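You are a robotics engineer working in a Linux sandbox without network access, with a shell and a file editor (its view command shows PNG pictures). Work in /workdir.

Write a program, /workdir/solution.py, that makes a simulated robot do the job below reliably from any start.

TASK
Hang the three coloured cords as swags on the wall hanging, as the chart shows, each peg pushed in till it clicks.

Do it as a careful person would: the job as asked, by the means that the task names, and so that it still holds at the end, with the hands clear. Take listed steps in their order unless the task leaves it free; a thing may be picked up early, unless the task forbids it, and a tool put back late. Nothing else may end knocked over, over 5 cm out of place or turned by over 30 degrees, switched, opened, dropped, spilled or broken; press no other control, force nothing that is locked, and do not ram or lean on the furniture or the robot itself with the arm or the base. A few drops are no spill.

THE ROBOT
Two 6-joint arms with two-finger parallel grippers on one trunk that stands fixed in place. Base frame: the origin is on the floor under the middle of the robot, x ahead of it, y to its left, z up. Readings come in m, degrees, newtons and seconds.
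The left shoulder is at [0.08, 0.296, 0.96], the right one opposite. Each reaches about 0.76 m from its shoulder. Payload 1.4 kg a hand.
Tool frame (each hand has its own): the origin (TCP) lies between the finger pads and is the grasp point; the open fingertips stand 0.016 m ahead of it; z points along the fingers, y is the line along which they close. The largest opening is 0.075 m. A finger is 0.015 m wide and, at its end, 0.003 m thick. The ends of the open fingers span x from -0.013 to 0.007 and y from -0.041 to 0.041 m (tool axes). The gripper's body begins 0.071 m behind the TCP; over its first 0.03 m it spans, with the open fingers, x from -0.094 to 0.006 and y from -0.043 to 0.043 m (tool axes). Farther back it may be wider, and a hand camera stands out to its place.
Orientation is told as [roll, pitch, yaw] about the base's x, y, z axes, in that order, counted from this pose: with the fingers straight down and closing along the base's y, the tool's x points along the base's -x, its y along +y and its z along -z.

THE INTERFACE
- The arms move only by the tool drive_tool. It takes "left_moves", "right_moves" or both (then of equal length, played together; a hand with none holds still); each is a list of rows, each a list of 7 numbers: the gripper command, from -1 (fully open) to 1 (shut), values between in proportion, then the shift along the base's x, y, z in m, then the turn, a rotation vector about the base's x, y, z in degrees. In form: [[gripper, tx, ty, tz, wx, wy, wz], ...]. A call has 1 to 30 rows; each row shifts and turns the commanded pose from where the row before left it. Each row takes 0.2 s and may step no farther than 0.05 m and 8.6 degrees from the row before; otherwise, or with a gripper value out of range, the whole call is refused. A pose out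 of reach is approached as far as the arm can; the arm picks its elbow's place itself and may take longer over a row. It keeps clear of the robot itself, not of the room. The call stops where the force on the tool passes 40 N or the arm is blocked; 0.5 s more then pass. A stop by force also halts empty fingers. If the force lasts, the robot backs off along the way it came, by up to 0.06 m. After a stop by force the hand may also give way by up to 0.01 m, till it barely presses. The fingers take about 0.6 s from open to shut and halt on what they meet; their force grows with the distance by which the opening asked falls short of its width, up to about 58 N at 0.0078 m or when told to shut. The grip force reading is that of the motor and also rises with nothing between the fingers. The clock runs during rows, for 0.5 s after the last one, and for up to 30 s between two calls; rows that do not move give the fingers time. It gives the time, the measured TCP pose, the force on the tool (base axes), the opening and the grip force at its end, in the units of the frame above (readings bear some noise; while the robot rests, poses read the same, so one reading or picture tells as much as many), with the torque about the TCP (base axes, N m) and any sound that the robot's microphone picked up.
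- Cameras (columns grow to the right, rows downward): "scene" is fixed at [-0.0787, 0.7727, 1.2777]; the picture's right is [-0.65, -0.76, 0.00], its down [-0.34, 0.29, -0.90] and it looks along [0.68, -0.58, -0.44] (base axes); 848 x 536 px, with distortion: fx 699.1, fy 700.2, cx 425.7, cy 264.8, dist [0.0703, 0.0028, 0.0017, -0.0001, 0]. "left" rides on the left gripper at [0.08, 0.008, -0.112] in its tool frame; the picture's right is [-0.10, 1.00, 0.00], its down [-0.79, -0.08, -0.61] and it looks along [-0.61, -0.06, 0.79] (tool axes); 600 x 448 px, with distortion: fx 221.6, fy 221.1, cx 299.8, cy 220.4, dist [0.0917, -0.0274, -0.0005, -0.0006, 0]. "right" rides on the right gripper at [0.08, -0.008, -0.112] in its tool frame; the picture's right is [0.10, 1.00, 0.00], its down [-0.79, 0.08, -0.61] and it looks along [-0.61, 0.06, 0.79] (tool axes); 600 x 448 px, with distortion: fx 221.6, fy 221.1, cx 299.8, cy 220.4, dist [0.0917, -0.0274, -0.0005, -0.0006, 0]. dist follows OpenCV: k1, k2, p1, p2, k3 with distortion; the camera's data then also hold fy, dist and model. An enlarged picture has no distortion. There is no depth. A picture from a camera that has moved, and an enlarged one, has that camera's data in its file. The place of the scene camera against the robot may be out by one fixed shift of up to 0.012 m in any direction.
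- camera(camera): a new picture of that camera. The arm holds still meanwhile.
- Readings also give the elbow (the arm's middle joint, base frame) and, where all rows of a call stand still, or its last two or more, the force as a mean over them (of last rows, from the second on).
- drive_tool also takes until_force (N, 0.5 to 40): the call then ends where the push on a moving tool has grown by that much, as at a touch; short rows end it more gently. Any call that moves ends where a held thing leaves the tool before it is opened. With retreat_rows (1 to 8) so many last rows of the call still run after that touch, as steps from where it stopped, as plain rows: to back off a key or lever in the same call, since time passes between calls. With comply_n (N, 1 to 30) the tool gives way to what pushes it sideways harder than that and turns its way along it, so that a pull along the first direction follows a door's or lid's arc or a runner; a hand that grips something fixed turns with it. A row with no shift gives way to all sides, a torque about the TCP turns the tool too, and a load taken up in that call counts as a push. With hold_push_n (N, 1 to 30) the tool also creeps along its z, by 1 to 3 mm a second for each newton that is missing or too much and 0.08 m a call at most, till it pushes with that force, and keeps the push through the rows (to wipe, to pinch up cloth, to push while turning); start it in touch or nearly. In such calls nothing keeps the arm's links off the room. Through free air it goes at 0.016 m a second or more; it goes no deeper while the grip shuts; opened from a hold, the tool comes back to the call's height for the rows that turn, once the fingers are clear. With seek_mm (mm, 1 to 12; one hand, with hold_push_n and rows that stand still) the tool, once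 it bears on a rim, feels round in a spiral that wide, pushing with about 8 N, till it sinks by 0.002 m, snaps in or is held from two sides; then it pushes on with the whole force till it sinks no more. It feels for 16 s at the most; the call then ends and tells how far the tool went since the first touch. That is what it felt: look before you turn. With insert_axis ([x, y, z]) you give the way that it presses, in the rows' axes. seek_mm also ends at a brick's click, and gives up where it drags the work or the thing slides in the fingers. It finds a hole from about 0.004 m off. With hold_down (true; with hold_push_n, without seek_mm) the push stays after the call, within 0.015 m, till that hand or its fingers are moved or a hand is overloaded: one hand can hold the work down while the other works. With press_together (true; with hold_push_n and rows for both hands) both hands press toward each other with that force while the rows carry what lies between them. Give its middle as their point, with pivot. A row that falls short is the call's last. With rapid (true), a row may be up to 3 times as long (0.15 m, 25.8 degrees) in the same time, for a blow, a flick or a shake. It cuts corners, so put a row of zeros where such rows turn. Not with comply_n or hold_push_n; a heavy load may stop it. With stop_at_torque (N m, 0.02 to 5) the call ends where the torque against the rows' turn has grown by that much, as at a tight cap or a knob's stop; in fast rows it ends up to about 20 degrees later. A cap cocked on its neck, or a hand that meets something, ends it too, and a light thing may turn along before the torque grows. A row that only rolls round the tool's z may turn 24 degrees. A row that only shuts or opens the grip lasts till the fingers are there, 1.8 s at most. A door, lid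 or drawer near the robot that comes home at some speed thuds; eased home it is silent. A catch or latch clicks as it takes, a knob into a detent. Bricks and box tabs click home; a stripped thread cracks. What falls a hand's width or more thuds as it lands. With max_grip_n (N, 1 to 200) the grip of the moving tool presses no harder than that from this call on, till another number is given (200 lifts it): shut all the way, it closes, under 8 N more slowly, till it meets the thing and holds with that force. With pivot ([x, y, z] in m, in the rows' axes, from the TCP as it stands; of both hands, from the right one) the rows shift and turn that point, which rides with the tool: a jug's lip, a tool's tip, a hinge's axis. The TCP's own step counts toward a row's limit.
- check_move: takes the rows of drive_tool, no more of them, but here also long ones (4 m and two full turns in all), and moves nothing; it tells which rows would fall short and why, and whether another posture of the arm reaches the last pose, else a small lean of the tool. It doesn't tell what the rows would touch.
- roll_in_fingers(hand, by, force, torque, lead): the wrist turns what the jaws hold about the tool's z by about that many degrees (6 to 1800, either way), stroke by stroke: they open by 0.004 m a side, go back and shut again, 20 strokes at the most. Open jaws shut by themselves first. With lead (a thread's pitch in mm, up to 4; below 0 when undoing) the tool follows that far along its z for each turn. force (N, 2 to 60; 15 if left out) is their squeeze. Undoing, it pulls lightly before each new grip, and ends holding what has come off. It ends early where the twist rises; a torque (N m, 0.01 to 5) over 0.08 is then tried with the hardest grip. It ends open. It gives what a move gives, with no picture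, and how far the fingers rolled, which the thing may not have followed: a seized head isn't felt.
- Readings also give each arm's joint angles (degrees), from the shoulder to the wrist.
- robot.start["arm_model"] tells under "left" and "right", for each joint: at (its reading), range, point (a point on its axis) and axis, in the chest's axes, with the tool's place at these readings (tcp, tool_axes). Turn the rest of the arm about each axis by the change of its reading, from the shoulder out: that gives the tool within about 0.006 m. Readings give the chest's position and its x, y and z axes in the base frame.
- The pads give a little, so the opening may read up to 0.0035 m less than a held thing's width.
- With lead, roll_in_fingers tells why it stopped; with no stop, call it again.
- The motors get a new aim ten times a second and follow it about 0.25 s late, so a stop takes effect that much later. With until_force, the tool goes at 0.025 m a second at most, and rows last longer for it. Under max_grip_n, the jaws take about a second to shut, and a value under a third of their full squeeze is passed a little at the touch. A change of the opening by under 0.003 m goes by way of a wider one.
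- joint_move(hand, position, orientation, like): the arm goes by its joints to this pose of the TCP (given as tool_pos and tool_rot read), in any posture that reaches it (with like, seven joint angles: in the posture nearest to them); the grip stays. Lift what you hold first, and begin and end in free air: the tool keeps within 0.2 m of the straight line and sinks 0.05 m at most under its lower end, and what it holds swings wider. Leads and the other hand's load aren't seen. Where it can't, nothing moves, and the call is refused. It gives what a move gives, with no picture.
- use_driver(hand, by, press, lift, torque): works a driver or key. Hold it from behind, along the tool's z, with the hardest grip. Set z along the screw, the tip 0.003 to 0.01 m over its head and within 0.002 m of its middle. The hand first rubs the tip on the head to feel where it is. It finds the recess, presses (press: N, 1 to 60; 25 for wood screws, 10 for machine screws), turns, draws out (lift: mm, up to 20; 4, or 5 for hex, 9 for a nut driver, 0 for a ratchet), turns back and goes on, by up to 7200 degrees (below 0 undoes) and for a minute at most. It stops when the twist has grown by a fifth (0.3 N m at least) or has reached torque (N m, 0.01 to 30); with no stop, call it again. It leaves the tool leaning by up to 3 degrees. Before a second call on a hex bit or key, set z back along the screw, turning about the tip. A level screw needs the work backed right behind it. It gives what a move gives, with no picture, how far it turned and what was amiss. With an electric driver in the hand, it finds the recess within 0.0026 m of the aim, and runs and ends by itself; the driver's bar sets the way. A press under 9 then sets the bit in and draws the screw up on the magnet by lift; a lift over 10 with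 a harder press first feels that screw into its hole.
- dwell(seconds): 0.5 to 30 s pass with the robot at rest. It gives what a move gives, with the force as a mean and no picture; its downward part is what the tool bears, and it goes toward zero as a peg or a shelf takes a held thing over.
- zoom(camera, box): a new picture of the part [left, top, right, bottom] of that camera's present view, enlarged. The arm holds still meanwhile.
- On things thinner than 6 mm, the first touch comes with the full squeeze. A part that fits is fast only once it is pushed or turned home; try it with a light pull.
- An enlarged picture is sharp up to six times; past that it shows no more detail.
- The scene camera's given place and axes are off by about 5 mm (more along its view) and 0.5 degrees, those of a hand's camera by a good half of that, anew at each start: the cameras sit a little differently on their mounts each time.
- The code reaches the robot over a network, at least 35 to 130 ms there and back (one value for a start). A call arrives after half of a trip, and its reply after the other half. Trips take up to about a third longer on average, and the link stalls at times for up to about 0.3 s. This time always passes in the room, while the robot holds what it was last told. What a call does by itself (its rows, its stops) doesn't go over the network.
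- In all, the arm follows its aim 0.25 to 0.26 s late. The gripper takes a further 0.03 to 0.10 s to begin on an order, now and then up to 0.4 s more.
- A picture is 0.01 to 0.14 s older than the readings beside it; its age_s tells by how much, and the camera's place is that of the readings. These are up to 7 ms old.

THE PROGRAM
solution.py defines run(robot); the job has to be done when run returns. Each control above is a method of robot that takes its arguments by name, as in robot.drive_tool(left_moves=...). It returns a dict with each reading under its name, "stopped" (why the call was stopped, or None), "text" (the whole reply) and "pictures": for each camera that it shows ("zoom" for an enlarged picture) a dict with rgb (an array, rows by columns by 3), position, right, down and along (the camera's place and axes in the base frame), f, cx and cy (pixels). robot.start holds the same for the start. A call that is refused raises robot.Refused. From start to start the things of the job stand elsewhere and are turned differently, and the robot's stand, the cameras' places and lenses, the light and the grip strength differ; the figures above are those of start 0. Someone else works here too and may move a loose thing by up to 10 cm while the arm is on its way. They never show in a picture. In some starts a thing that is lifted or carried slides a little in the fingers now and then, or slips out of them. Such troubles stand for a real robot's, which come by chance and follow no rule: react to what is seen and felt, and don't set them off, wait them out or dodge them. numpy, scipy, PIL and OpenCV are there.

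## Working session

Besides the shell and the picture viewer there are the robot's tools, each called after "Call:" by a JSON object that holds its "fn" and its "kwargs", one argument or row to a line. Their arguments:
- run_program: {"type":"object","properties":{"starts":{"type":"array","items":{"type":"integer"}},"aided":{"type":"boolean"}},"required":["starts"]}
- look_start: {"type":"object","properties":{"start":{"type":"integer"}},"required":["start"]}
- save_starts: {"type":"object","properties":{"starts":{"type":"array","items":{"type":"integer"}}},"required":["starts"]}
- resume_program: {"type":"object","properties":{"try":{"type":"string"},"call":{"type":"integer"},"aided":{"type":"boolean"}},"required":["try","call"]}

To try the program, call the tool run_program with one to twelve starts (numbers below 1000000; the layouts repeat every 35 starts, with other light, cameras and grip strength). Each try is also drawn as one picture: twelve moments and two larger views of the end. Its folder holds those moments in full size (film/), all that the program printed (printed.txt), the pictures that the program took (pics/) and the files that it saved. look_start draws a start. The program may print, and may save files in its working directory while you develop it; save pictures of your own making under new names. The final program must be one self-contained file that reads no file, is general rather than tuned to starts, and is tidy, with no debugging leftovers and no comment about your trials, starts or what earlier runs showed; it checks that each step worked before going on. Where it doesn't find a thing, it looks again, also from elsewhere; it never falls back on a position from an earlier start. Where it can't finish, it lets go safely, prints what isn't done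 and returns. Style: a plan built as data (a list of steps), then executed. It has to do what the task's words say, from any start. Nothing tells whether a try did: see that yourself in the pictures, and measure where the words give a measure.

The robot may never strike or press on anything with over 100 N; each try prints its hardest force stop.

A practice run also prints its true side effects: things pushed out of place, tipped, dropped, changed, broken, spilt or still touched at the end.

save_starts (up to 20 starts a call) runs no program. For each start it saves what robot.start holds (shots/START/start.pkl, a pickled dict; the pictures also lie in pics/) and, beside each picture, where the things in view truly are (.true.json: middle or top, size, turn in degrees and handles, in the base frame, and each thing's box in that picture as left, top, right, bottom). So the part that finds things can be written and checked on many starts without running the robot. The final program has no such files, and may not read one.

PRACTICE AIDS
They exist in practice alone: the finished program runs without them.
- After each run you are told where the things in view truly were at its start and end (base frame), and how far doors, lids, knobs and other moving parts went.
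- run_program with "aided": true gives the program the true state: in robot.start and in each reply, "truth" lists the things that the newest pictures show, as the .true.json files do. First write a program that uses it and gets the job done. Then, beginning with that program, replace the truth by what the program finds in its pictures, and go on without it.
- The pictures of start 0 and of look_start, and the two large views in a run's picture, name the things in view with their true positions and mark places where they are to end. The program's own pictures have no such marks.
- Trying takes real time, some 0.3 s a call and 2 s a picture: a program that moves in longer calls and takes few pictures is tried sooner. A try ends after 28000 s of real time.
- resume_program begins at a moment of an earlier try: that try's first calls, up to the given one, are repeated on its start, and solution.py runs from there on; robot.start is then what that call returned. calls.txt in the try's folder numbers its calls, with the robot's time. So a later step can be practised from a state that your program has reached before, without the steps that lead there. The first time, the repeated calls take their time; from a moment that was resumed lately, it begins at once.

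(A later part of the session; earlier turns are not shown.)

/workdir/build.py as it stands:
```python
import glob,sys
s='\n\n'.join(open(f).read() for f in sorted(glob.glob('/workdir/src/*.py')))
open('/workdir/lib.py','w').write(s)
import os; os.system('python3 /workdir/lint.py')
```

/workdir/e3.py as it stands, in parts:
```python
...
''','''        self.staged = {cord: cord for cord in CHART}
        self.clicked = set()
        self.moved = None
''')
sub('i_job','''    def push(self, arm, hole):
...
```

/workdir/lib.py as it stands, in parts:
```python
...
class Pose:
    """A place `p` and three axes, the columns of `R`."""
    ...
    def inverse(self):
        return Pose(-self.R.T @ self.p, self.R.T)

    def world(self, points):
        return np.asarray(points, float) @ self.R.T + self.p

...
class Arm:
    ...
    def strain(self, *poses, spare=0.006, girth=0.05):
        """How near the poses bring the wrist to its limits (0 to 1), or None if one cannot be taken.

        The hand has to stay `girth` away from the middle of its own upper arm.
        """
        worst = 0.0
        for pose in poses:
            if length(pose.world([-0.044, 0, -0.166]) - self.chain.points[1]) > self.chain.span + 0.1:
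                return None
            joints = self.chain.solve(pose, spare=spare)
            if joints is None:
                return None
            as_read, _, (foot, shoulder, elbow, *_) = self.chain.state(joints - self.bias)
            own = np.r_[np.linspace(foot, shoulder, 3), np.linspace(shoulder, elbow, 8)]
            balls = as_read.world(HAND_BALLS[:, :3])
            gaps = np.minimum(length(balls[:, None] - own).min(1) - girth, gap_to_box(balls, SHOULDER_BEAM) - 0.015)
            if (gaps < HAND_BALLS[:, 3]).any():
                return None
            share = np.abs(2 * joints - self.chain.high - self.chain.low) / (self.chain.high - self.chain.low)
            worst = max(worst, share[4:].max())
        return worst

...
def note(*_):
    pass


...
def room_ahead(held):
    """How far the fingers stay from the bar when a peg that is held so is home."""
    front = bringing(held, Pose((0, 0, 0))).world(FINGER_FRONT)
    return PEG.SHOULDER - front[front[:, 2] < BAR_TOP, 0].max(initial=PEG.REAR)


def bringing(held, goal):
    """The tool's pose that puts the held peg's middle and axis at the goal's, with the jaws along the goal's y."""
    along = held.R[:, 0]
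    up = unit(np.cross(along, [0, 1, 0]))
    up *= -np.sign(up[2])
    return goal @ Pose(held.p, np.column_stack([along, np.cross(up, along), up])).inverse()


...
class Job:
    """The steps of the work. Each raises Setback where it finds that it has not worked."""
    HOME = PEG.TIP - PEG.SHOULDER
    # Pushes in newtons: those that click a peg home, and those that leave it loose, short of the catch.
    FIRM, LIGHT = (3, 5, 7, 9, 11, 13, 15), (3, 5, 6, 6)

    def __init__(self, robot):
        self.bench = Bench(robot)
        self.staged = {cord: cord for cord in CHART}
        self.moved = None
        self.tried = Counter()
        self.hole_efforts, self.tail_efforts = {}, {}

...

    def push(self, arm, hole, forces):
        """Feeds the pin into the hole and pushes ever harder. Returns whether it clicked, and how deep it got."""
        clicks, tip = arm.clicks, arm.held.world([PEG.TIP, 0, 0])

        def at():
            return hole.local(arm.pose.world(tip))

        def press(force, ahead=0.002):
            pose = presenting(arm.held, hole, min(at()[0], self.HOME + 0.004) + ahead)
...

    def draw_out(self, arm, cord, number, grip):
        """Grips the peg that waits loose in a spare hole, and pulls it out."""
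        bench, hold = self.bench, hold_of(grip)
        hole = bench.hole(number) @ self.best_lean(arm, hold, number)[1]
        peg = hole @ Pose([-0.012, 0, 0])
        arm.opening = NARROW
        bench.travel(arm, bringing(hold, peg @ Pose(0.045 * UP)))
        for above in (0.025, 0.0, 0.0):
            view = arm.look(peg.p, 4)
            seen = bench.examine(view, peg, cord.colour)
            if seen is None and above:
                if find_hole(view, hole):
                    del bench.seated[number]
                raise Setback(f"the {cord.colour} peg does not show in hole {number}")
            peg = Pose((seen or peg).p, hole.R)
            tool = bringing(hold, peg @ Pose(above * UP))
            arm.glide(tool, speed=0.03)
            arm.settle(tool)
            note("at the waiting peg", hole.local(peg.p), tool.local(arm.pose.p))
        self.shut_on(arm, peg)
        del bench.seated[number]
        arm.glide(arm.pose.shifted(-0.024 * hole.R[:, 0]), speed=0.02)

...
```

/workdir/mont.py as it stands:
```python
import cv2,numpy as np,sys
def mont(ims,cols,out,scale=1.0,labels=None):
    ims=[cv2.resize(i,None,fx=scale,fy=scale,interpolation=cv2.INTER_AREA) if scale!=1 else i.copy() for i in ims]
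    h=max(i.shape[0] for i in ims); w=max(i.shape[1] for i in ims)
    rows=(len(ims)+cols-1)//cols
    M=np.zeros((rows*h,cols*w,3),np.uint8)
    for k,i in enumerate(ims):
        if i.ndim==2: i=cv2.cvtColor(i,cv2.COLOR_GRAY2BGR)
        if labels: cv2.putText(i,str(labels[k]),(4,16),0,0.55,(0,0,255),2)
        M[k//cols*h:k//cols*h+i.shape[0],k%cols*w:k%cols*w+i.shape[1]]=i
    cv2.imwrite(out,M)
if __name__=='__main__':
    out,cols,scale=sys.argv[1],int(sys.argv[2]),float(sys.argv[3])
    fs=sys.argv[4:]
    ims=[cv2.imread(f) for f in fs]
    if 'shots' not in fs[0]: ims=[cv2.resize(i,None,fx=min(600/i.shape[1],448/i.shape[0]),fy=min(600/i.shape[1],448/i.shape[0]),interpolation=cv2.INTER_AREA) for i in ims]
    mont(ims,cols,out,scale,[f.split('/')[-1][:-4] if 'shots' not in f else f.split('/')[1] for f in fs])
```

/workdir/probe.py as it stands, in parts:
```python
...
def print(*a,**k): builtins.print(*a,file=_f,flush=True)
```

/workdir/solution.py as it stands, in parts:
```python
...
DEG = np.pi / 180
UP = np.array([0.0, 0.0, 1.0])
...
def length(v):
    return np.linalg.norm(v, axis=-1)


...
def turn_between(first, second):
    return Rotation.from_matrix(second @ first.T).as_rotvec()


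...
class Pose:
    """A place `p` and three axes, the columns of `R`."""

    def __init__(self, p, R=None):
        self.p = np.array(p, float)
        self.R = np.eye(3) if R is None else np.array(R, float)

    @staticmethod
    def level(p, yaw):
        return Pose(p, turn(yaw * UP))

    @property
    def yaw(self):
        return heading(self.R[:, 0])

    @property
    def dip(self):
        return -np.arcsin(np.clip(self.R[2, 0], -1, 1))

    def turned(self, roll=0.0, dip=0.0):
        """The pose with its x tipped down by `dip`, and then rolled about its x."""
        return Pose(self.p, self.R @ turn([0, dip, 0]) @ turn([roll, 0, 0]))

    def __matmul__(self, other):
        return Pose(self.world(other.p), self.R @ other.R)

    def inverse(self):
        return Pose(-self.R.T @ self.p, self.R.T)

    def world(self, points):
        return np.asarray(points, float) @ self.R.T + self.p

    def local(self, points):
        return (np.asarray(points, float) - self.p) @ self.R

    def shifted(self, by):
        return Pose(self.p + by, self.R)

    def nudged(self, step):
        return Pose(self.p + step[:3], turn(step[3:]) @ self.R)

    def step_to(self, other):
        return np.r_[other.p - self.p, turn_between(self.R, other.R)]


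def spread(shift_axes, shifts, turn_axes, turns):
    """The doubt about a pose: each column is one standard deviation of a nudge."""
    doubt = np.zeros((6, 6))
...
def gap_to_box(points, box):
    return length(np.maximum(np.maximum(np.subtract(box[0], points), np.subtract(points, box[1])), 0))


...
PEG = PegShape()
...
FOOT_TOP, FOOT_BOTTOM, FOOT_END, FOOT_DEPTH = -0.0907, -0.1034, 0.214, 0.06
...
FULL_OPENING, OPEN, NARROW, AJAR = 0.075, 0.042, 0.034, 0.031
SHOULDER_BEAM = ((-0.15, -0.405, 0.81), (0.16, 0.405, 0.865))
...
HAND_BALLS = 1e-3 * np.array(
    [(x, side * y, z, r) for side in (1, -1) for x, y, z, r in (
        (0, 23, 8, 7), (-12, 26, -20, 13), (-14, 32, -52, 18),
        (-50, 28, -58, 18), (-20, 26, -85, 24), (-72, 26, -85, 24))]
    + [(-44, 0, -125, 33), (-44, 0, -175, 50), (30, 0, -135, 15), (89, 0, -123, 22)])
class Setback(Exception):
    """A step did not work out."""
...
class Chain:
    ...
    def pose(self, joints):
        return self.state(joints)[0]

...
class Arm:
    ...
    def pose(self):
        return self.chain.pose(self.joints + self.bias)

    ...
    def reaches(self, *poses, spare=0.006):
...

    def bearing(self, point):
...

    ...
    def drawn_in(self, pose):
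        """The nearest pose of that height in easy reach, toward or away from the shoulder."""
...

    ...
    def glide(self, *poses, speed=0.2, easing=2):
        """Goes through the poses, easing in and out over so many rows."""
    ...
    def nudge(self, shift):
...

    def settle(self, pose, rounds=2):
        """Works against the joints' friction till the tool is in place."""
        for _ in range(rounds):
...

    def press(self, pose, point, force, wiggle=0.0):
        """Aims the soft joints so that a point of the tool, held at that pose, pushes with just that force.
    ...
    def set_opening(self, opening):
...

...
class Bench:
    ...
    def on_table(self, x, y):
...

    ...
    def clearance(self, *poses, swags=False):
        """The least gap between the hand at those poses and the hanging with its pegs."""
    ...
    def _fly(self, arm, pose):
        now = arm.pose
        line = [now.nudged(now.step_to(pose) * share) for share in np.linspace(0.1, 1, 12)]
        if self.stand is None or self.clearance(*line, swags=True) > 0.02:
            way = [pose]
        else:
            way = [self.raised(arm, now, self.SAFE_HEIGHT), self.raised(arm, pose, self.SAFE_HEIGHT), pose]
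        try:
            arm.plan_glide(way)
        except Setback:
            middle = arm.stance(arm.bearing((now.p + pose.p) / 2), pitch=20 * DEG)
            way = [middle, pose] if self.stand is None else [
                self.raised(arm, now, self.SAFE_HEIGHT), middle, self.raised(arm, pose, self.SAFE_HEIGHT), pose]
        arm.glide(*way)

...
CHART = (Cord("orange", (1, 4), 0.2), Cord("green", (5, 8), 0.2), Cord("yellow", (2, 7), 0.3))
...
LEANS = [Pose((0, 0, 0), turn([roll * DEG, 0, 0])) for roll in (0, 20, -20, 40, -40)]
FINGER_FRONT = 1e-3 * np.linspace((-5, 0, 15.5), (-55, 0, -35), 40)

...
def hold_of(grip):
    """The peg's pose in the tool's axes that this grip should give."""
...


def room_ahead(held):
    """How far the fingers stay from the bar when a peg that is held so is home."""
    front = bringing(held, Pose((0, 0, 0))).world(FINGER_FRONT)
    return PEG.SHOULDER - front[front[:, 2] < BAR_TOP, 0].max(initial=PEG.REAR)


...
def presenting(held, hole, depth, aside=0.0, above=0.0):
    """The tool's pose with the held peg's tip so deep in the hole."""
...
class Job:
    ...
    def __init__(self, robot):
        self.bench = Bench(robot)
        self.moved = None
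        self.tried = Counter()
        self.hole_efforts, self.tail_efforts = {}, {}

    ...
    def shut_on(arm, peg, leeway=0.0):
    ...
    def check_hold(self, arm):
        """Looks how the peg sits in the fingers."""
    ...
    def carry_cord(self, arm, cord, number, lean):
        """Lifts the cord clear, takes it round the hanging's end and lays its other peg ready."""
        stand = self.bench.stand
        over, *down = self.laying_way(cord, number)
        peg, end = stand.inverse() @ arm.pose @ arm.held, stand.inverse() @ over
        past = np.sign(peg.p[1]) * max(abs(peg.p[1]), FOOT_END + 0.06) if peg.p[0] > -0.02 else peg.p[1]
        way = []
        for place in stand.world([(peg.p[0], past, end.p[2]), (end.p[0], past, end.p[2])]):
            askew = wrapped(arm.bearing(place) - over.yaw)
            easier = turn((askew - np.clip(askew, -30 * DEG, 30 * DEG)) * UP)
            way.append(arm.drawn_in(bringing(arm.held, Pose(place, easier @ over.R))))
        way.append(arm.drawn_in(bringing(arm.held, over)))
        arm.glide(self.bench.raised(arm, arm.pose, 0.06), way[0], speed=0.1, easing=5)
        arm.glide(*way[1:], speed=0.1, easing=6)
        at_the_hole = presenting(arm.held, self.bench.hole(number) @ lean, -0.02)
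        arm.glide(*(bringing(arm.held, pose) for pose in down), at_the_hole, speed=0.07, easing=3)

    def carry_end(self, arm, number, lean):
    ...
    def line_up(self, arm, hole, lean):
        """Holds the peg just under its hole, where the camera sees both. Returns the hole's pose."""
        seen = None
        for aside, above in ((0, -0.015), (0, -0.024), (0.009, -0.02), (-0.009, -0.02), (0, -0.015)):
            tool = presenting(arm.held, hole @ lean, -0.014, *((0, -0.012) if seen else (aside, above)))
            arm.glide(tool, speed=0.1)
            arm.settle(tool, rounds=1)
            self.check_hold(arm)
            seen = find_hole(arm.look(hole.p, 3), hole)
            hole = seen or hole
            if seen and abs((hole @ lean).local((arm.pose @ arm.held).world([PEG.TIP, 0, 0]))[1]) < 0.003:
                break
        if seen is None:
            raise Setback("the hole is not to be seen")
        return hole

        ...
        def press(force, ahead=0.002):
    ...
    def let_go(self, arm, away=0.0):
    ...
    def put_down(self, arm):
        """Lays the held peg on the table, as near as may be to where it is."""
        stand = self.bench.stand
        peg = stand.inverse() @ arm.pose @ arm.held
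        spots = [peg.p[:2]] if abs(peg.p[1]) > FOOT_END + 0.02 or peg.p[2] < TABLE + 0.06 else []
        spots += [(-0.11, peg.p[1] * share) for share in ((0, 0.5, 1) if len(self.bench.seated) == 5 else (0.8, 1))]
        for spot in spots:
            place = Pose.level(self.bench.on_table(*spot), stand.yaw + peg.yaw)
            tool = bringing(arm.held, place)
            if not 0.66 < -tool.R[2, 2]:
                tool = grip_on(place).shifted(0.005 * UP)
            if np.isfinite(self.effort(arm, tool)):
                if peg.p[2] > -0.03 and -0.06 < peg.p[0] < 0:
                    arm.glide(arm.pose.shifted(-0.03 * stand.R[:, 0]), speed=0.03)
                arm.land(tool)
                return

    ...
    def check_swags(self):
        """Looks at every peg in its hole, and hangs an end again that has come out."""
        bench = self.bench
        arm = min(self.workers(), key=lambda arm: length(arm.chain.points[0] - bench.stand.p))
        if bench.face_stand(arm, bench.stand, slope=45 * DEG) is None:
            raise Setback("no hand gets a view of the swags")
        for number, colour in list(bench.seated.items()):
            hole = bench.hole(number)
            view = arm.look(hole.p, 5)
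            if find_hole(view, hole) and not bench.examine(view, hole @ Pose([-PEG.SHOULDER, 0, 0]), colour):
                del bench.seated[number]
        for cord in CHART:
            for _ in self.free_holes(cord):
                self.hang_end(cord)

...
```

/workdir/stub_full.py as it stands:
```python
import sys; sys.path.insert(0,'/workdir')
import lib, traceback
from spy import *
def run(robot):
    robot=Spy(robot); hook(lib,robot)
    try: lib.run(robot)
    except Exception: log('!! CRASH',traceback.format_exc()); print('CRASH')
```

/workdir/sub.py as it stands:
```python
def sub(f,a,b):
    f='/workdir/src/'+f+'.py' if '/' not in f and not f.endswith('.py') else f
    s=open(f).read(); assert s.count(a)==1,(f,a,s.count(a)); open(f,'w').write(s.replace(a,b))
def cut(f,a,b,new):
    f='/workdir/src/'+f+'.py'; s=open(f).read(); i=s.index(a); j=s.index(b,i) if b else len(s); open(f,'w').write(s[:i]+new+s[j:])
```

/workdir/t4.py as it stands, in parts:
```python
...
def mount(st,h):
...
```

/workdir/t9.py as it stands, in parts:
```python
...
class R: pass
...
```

```bash
cd /workdir && A=runs/032_start80/views; B=runs/032_start45/views; python3 mont.py v/m.png 3 0.65 $A/221.png $A/230.png $A/231.png $B/379.png $B/392.png $B/393.png; cat > t15.py <<'EOF'
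from t9 import *
import pickle
for r,ns in (('032_start80',None),('032_start45',None)):
    calls=pickle.load(open(f'runs/{r}/views/calls.pkl','rb'))
    class U(pickle.Unpickler):
        def persistent_load(self,i): return None
    bench=U(open(sorted(glob.glob(f'runs/{r}/state_*.pkl'))[0],'rb')).load()[0]; arm=bench.arms['left']
    for kind,n,args in calls:
        if kind=='peg' and args[3]:
            v=pickle.load(open(f'runs/{r}/views/{n:03d}.pkl','rb')); tool=Pose(v['p'],v['R'])@arm.mount.inverse(); held=tool.inverse()@args[0][0]
            t=bringing(held,Pose((0,0,0))); print(n,'pitch',round(np.degrees(np.arcsin(t.R[0,2]))),'tip',(t.world([0,0,.016])[[0,2]]*1e3).round(1),'room',round(room_ahead(held)*1e3,1),end=' | ')
    print()
EOF
python3 t15.py
```

```text
36 pitch 38 tip [-4.3 -2.2] room 5.0 | 117 pitch 30 tip [-11.   -2.4] room 6.8 | 123 pitch 29 tip [-10.8  -2.5] room 6.5 | 153 pitch 14 tip [-19.2  -4.4] room 2.9 | 157 pitch 14 tip [-19.3  -4.3] room 2.8 | 193 pitch 22 tip [-13.8  -3.4] room 3.9 | 230 pitch 16 tip [-16.7  -4.8] room 1.4 | 252 pitch 15 tip [-20.8  -1.3] room 6.9 | 388 pitch 40 tip [-4.2 -2.7] room 6.4 | 395 pitch 40 tip [-3.8 -2.8] room 6.0 | 424 pitch 16 tip [-18.4  -3.5] room 4.4 | 428 pitch 16 tip [-18.1  -3.8] room 4.0 | 459 pitch 43 tip [-8.5 -3.2] room 12.5 | 465 pitch 43 tip [-8.5 -3.1] room 12.3 | 494 pitch 21 tip [-15.5  -3.8] room 5.3 | 498 pitch 21 tip [-15.3  -4. ] room 4.8 | 
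37 pitch 39 tip [-2.7 -2. ] room 4.3 | 83 pitch 30 tip [-8.5 -3.6] room 3.8 | 89 pitch 29 tip [-8.1 -3.7] room 3.3 | 119 pitch 15 tip [-17.7  -5.4] room 1.2 | 123 pitch 15 tip [-18.   -5.2] room 1.2 | 157 pitch 16 tip [-17.6  -4.4] room 2.5 | 190 pitch 16 tip [-17.   -4.8] room 2.0 | 194 pitch 16 tip [-17.5  -4.5] room 2.4 | 229 pitch 40 tip [-5.9 -4.1] room 8.1 | 236 pitch 40 tip [-5.2 -4.3] room 7.4 | 240 pitch 40 tip [-5.2 -4.3] room 7.4 | 273 pitch 16 tip [-19.8  -5.8] room 4.0 | 277 pitch 16 tip [-19.9  -5.8] room 3.8 | 309 pitch 43 tip [-10.3  -3. ] room 14.2 | 315 pitch 43 tip [-10.4  -3. ] room 14.2 | 345 pitch 22 tip [-16.9  -3.9] room 7.3 | 349 pitch 22 tip [-16.9  -3.9] room 7.2 | 388 pitch 12 tip [-17.8  -2.9] room 0.5 | 392 pitch 12 tip [-17.9  -2.9] room 0.5 | 416 pitch 12 tip [-25.   -1.7] room 8.6 | 
```

View /workdir/v/m.png

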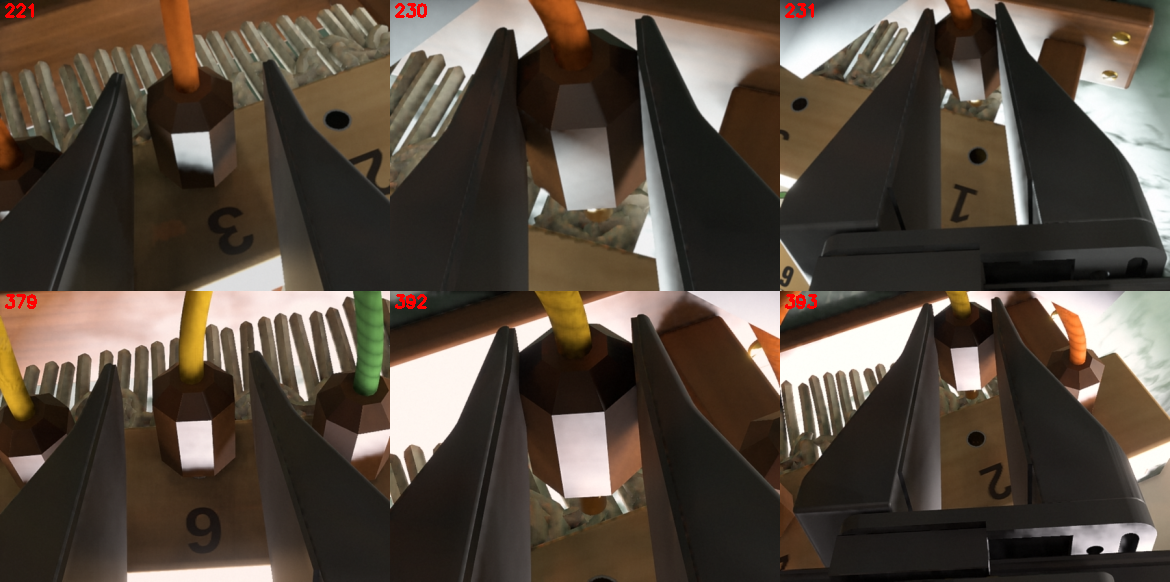

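```bash
cd /workdir && cat > e5.py <<'EOF'
from sub import *
sub('b_geom','''        return np.r_[other.p - self.p, turn_between(self.R, other.R)]
''','''        return np.r_[other.p - self.p, turn_between(self.R, other.R)]

    def line_to(self, other, count):
        return [self.nudged(self.step_to(other) * share) for share in np.linspace(0, 1, count)]
''')
sub('h_bench','''        line = [now.nudged(now.step_to(pose) * share) for share in np.linspace(0.1, 1, 12)]
        if self.stand is None or self.clearance(*line, swags=True) > 0.02:''','''        if self.stand is None or self.clearance(*now.line_to(pose, 12)[1:], swags=True) > 0.02:''')
sub('g_arm','''            gaps = np.minimum(length(balls[:, None] - own).min(1) - girth, gap_to_box(balls, SHOULDER_BEAM) - 0.015)
            if (gaps < HAND_BALLS[:, 3]).any():''','''            gaps = (length(balls[:, None] - own).min(1) - girth, gap_to_box(balls, SHOULDER_BEAM) - 0.015,
                    length(balls[:, :2] - foot[:2] * [1, -1]) - 0.12)
            if (np.array(gaps) < HAND_BALLS[:, 3]).any():''')
sub('g_arm','The hand has to stay `girth` away from the middle of its own upper arm.','The hand has to stay clear of the trunk and the other shoulder, and `girth` from its upper arm\'s axis.')
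sub('i_job','FINGER_FRONT = 1e-3 * np.linspace((-5, 0, 15.5), (-55, 0, -35), 40)','FINGER_FRONTS = 1e-3 * np.vstack([np.linspace((-5, y, 15.5), (-55, y, -35), 60) for y in (-15, 15)])')
cut('i_job','def room_ahead(held):','    return PEG.SHOULDER - front','''def room_ahead(held, lean=LEANS[0]):
    """How far the fingers stay from the bar when a peg that is held so is home."""
    front = bringing(held, lean).world(FINGER_FRONTS)
''')
sub('i_job','''        way.append(arm.drawn_in(bringing(arm.held, over)))
''','''        way.append(arm.drawn_in(bringing(arm.held, over)))
        along_the_front = way[1].line_to(way[2], 7)
        if not arm.reaches(*along_the_front, spare=0):
            # The arm's own shoulder is in the way, so the cord swings wide of it, high over the bar.
            way[1:2] = [arm.drawn_in(pose.shifted(0.12 * UP)) for pose in along_the_front]
''')
cut('i_job','    def push(self, arm, hole, forces):','    def draw_out(','''    @staticmethod
    def tip_in(arm, hole):
        """The tip of the held peg in the hole's axes."""
        return hole.local((arm.pose @ arm.held).world([PEG.TIP, 0, 0]))

    def feed(self, arm, hole):
        """Starts the pin in the hole by small steps, till it meets something."""
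        arm.glide(presenting(arm.held, hole, -0.014), speed=0.05)
        arm.glide(presenting(arm.held, hole, -0.01), speed=0.02)
        trace = []
        for due in self.tip_in(arm, hole)[0] + 0.003 * np.arange(1, 9):
            arm.nudge(hole.R @ [0.003, *np.clip(-0.5 * self.tip_in(arm, hole)[1:], -0.002, 0.002)])
            trace.append(self.tip_in(arm, hole))
            if not due - 0.004 < self.tip_in(arm, hole)[0] < 0.007:
                break
        note("feed", *trace)

    def bear(self, arm, hole, force):
        """Pushes the peg along the hole with that force, or pulls it. Returns whether the robot has stopped."""
        depth = min(self.tip_in(arm, hole)[0], self.HOME + 0.004) + (0.002 if force > 0 else -0.003)
        return arm.press(presenting(arm.held, hole, depth), arm.held.world([PEG.TIP, 0, 0]), force * hole.R[:, 0],
                         0.15 * (abs(force) > 8))

    def push(self, arm, hole, forces, enough=np.inf):
        """Pushes with one force after another till the peg clicks. Returns how deep the pin has got."""
        clicks, depth = arm.clicks, self.tip_in(arm, hole)[0]
        trace = []
        for force in forces:
            before, had_clicked = depth, arm.clicks > clicks
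            stopped = self.bear(arm, hole, force)
            depth = self.tip_in(arm, hole)[0]
            trace += [force, round(depth * 1000, 1), "*" * (arm.clicks > clicks)]
            on_the_rim = force > 5 and depth < min(before + 0.0012, 0.005)
            if stopped or had_clicked or on_the_rim or depth > enough:
                break
        self.bear(arm, hole, 0)
        note("push", *trace, "relaxed", self.tip_in(arm, hole))
        return self.tip_in(arm, hole)[0]

    def push_home(self, arm, hole, lean):
        """Pushes till the click. A pin that is started but gets no farther is left to the hole for a new hold."""
        clicks = arm.clicks
        for holds_left in (2, 1, 0):
            room = room_ahead(arm.held, lean)
            note("room", round(room, 4))
            depth = self.push(arm, hole, self.FIRM if room > -0.001 else self.LIGHT)
            if arm.clicks > clicks or depth < (0.004 if room < 0.002 else 0.008) or not holds_left:
                return depth
            self.grip_further_back(arm, lean)
            hole = hole @ Pose(self.tip_in(arm, hole) * [0, 1, 1])

    def grip_further_back(self, arm, lean):
        peg = arm.pose @ arm.held
        for tilt in (6, 3, 0):
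            tool = arm.pose.turned(dip=-tilt * DEG)
            tool = tool.shifted(min(0, room_ahead(tool.inverse() @ peg, lean) - 0.005) * peg.R[:, 0])
            if arm.reaches(tool):
                break
        arm.set_opening(AJAR)
        arm.glide(tool, speed=0.02)
        arm.settle(tool)
        self.shut_on(arm, peg)
        self.check_hold(arm)

    def seat(self, arm, cord, number, lean):
        """Pushes the held peg in till it clicks; in a spare hole it is left loose."""
        hole, clicks = self.bench.hole(number), arm.clicks
        spare = all(number not in one.holes for one in CHART if one.colour == cord.colour)
        for aside, above in ((0, 0), (0, 0), (0, 0.002), (0, -0.002), (0.002, 0), (-0.002, 0)):
            hole = self.line_up(arm, hole, lean)
            aim = hole @ lean @ Pose([0, aside, above])
            self.feed(arm, aim)
            depth = self.push(arm, aim, self.LIGHT, 0.013) if spare else self.push_home(arm, aim, lean)
            if arm.clicks > clicks:
                self.clicked.add(number)
            if number in self.clicked or (spare and depth > 0.006):
                self.bench.seated[number] = cord.colour
                self.let_go(arm, aim.R @ [-0.02, 0, 0.03])
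                return
            hole = hole @ Pose([np.clip(depth + 0.002, -0.006, 0.003), 0, 0])
            self.pull_out(arm, aim)
        raise Setback(f"the {cord.colour} peg does not go into hole {number}")

    def pull_out(self, arm, hole):
        """Draws the pin back from the hole, with no more force than a loose peg needs."""
        for force in (3, 3, 5, 5, 7, 9, 9):
            if self.tip_in(arm, hole)[0] > -0.002:
                self.bear(arm, hole, -force)
                note("pull", force, self.tip_in(arm, hole))
        if self.tip_in(arm, hole)[0] > 0.002:
            self.bear(arm, hole, 0)
            arm.held = None
            raise Setback("the peg sticks in the hole")
        arm.glide(presenting(arm.held, hole, -0.014), speed=0.03)

''')
sub('i_job','(3, 5, 6, 6)','(3, 4.5, 4.5, 4.5)')
sub('i_job','''        self.moved = None
''','''        self.clicked = set()
        self.moved = None
''')
sub('i_job','''            if seen and abs((hole @ lean).local((arm.pose @ arm.held).world([PEG.TIP, 0, 0]))[1]) < 0.003:''','''            if seen and abs(self.tip_in(arm, hole @ lean)[1]) < 0.003:''')
sub('i_job','''        bench, hold = self.bench, hold_of(grip)
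''','''        if number in self.clicked:
            raise Setback(f"the {cord.colour} peg has locked in hole {number}")
        bench, hold = self.bench, hold_of(grip)
''')
sub('i_job','''        del bench.seated[number]
        arm.glide(arm.pose.shifted(-0.024 * hole.R[:, 0]), speed=0.02)
''','''        self.pull_out(arm, arm.pose @ arm.held @ Pose([0.012, 0, 0]))
        del bench.seated[number]
''')
sub('i_job','''                del bench.seated[number]
        for cord in CHART:''','''                del bench.seated[number]
                self.clicked.discard(number)
        for cord in CHART:''')
sub('i_job','''        for spot in spots:
            place = Pose.level(self.bench.on_table(*spot), stand.yaw + peg.yaw)''','''        spots += [(0.05, np.sign(peg.p[1]) * (FOOT_END + 0.09))] if peg.p[2] > 0.08 else []
        for spot, keeps_yaw in product(spots, (True, False)):
            at = self.bench.on_table(*spot)
            place = Pose.level(at, stand.yaw + peg.yaw if keeps_yaw else arm.bearing(at))''')
EOF
python3 e5.py && python3 build.py && cp stub_full.py solution.py
```

```text
(no output)
```

Call:
{"fn": "run_program", "kwargs": {
  "starts": [80,10,45],
  "aided": true
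}}

```text
start 80: the program ran to its end; ended at 603 s after 390 calls; force stops 0; side effects: none; picture: runs/033_start80/film.png
truly, at the start (base frame, m): orange swag cord middle [0.124, 0.624, 0.725]; orange cord peg middle [0.094, 0.7, 0.73], turned -9.0 degrees; orange cord peg middle [0.177, 0.687, 0.73], turned -9.0 degrees; green swag cord middle [0.595, 0.215, 0.725]; green cord peg middle [0.651, 0.273, 0.73], turned -12.0 degrees; yellow swag cord middle [0.512, 0.108, 0.724]; yellow cord peg middle [0.472, 0.213, 0.73], turned -17.0 degrees; yellow cord peg middle [0.602, 0.173, 0.73], turned -17.0 degrees
truly, at the end (base frame, m): orange swag cord middle [0.211, 0.418, 0.811]; orange cord peg middle [0.207, 0.51, 0.825], turned -45.0 degrees; orange cord peg middle [0.301, 0.416, 0.825], turned -45.0 degrees; green swag cord middle [0.332, 0.298, 0.812]; green cord peg middle [0.332, 0.385, 0.825], turned -45.0 degrees; green cord peg middle [0.425, 0.292, 0.825], turned -45.0 degrees; yellow swag cord middle [0.264, 0.351, 0.812]; yellow cord peg middle [0.238, 0.479, 0.825], turned -45.0 degrees; yellow cord peg middle [0.394, 0.323, 0.825], turned -45.0 degrees; swag chart middle [0.508, 0.611, 0.822], turned -57.0 degrees
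truly, parts that move: brown kit mailer left inner wall turns from 90 (shut) to 0 (open) degrees: 0 at the start, 0 to 0 on the way, 0 at the end; brown kit mailer left wall top turns from 90 (shut) to 0 (open) degrees: 0 at the start, 0 to 0 on the way, 0 at the end; brown kit mailer left back ear turns from 90 (shut) to 0 (open) degrees: 0 at the start, 0 to 0 on the way, 0 at the end; brown kit mailer left outer wall turns from 90 (shut) to 0 (open) degrees: -0 at the start, -0 to -0 on the way, -0 at the end; brown kit mailer left front ear turns from 90 (shut) to 0 (open) degrees: -0 at the start, -0 to -0 on the way, -0 at the end
All three swags hang, and every peg has clicked.

start 10: the program ran to its end; ended at 598 s after 404 calls; force stops 0; side effects: none; picture: runs/033_start10/film.png
truly, at the start (base frame, m): orange swag cord middle [0.124, 0.624, 0.725]; orange cord peg middle [0.094, 0.7, 0.73], turned -9.0 degrees; orange cord peg middle [0.177, 0.687, 0.73], turned -9.0 degrees; green swag cord middle [0.595, 0.215, 0.725]; green cord peg middle [0.569, 0.291, 0.73], turned -12.0 degrees; green cord peg middle [0.651, 0.273, 0.73], turned -12.0 degrees; yellow swag cord middle [0.512, 0.109, 0.724]; yellow cord peg middle [0.472, 0.213, 0.73], turned -17.0 degrees; yellow cord peg middle [0.602, 0.173, 0.73], turned -17.0 degrees; brown kit mailer left front ear middle [0.735, -0.136, 0.721], turned to -0.0 degrees (shut 90.0, open 0.0)
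truly, at the end (base frame, m): orange swag cord middle [0.211, 0.418, 0.812]; orange cord peg middle [0.207, 0.51, 0.825], turned -45.0 degrees; orange cord peg middle [0.3, 0.416, 0.825], turned -45.0 degrees; green swag cord middle [0.332, 0.298, 0.812]; green cord peg middle [0.332, 0.385, 0.825], turned -45.0 degrees; green cord peg middle [0.425, 0.292, 0.825], turned -45.0 degrees; yellow swag cord middle [0.264, 0.351, 0.813]; yellow cord peg middle [0.238, 0.479, 0.825], turned -45.0 degrees; yellow cord peg middle [0.394, 0.323, 0.825], turned -45.0 degrees; swag chart middle [0.508, 0.611, 0.822], turned -57.0 degrees
truly, parts that move: brown kit mailer left front ear turns from 90 (shut) to 0 (open) degrees: -0 at the start, -0 to -0 on the way, -0 at the end; brown kit mailer left inner wall turns from 90 (shut) to 0 (open) degrees: 0 at the start, 0 to 0 on the way, 0 at the end; brown kit mailer left wall top turns from 90 (shut) to 0 (open) degrees: 0 at the start, 0 to 0 on the way, 0 at the end; brown kit mailer left back ear turns from 90 (shut) to 0 (open) degrees: 0 at the start, 0 to 0 on the way, 0 at the end; brown kit mailer left outer wall turns from 90 (shut) to 0 (open) degrees: -0 at the start, -0 to -0 on the way, -0 at the end
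All three swags hang, and every peg has clicked.

start 45: the program ran to its end; ended at 726 s after 483 calls; force stops 0; side effects: none; picture: runs/033_start45/film.png
truly, at the start (base frame, m): orange swag cord middle [0.124, 0.624, 0.725]; orange cord peg middle [0.094, 0.7, 0.73], turned -9.0 degrees; orange cord peg middle [0.177, 0.687, 0.73], turned -9.0 degrees; green swag cord middle [0.595, 0.215, 0.725]; green cord peg middle [0.569, 0.291, 0.73], turned -12.0 degrees; green cord peg middle [0.651, 0.273, 0.73], turned -12.0 degrees; yellow swag cord middle [0.512, 0.109, 0.724]; yellow cord peg middle [0.472, 0.213, 0.73], turned -17.0 degrees; yellow cord peg middle [0.602, 0.173, 0.73], turned -17.0 degrees; swag chart middle [0.508, 0.611, 0.822], turned -57.0 degrees; brown kit mailer left front ear middle [0.735, -0.136, 0.721], turned to -0.0 degrees (shut 90.0, open 0.0)
truly, at the end (base frame, m): orange swag cord middle [0.212, 0.417, 0.811]; orange cord peg middle [0.207, 0.51, 0.825], turned -45.0 degrees; orange cord peg middle [0.3, 0.416, 0.825], turned -45.0 degrees; green swag cord middle [0.333, 0.296, 0.814]; green cord peg middle [0.332, 0.385, 0.825], turned -45.0 degrees; green cord peg middle [0.425, 0.292, 0.825], turned -45.0 degrees; yellow swag cord middle [0.276, 0.322, 0.816]; yellow cord peg middle [0.22, 0.405, 0.742], turned -59.0 degrees; yellow cord peg middle [0.394, 0.323, 0.825], turned -45.0 degrees; swag chart middle [0.508, 0.611, 0.822], turned -57.0 degrees
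truly, parts that move: brown kit mailer left front ear turns from 90 (shut) to 0 (open) degrees: -0 at the start, -0 to -0 on the way, -0 at the end; brown kit mailer left inner wall turns from 90 (shut) to 0 (open) degrees: 0 at the start, 0 to 0 on the way, 0 at the end; brown kit mailer left wall top turns from 90 (shut) to 0 (open) degrees: 0 at the start, 0 to 0 on the way, 0 at the end; brown kit mailer left back ear turns from 90 (shut) to 0 (open) degrees: 0 at the start, 0 to 0 on the way, 0 at the end; brown kit mailer left outer wall turns from 90 (shut) to 0 (open) degrees: -0 at the start, -0 to -0 on the way, -0 at the end
finish the yellow cord: the peg does not show between the fingers
finish the yellow cord: no loose yellow peg is to be seen
finish the yellow cord: no loose yellow peg is to be seen
finish the yellow cord: no loose yellow peg is to be seen
check the swags: no loose yellow peg is to be seen
check the swags: no loose yellow peg is to be seen
Not done: the yellow peg is not in hole 2
```

```bash
cd /workdir && ls && wc -l src/* && ls runs | tail -8
```

```text
__pycache__
an.py
an2.py
backup_014.py
backup_026.py
backup_029.py
brief.sh
build.py
cords.py
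dev.py
e1.py
e2.py
e3.py
e4.py
e5.py
ends.py
final.py
kin.py
last.sh
lib.py
lint.py
mont.py
pics
probe.py
qstat.py
res.sh
runs
safe_021.py
safe_028.py
shots
slides.py
solution.py
spy.py
src
src_029
start0
stub_full.py
stub_resume.py
sub.py
t1.py
t10.py
t11.py
t12.py
t13.py
t14.py
t15.py
t2.py
t3.py
t4.py
t5.py
t6.py
t7.py
t8.py
t9.py
tails.py
v
   18 src/a_head.py
   97 src/b_geom.py
  117 src/c_view.py
  177 src/d_peg.py
  148 src/e_stand.py
   26 src/f_fingers.py
  245 src/g_arm.py
  246 src/h_bench.py
  637 src/i_job.py
 1711 total
030_start10
031_start10
032_start10
032_start45
032_start80
033_start10
033_start45
033_start80
```

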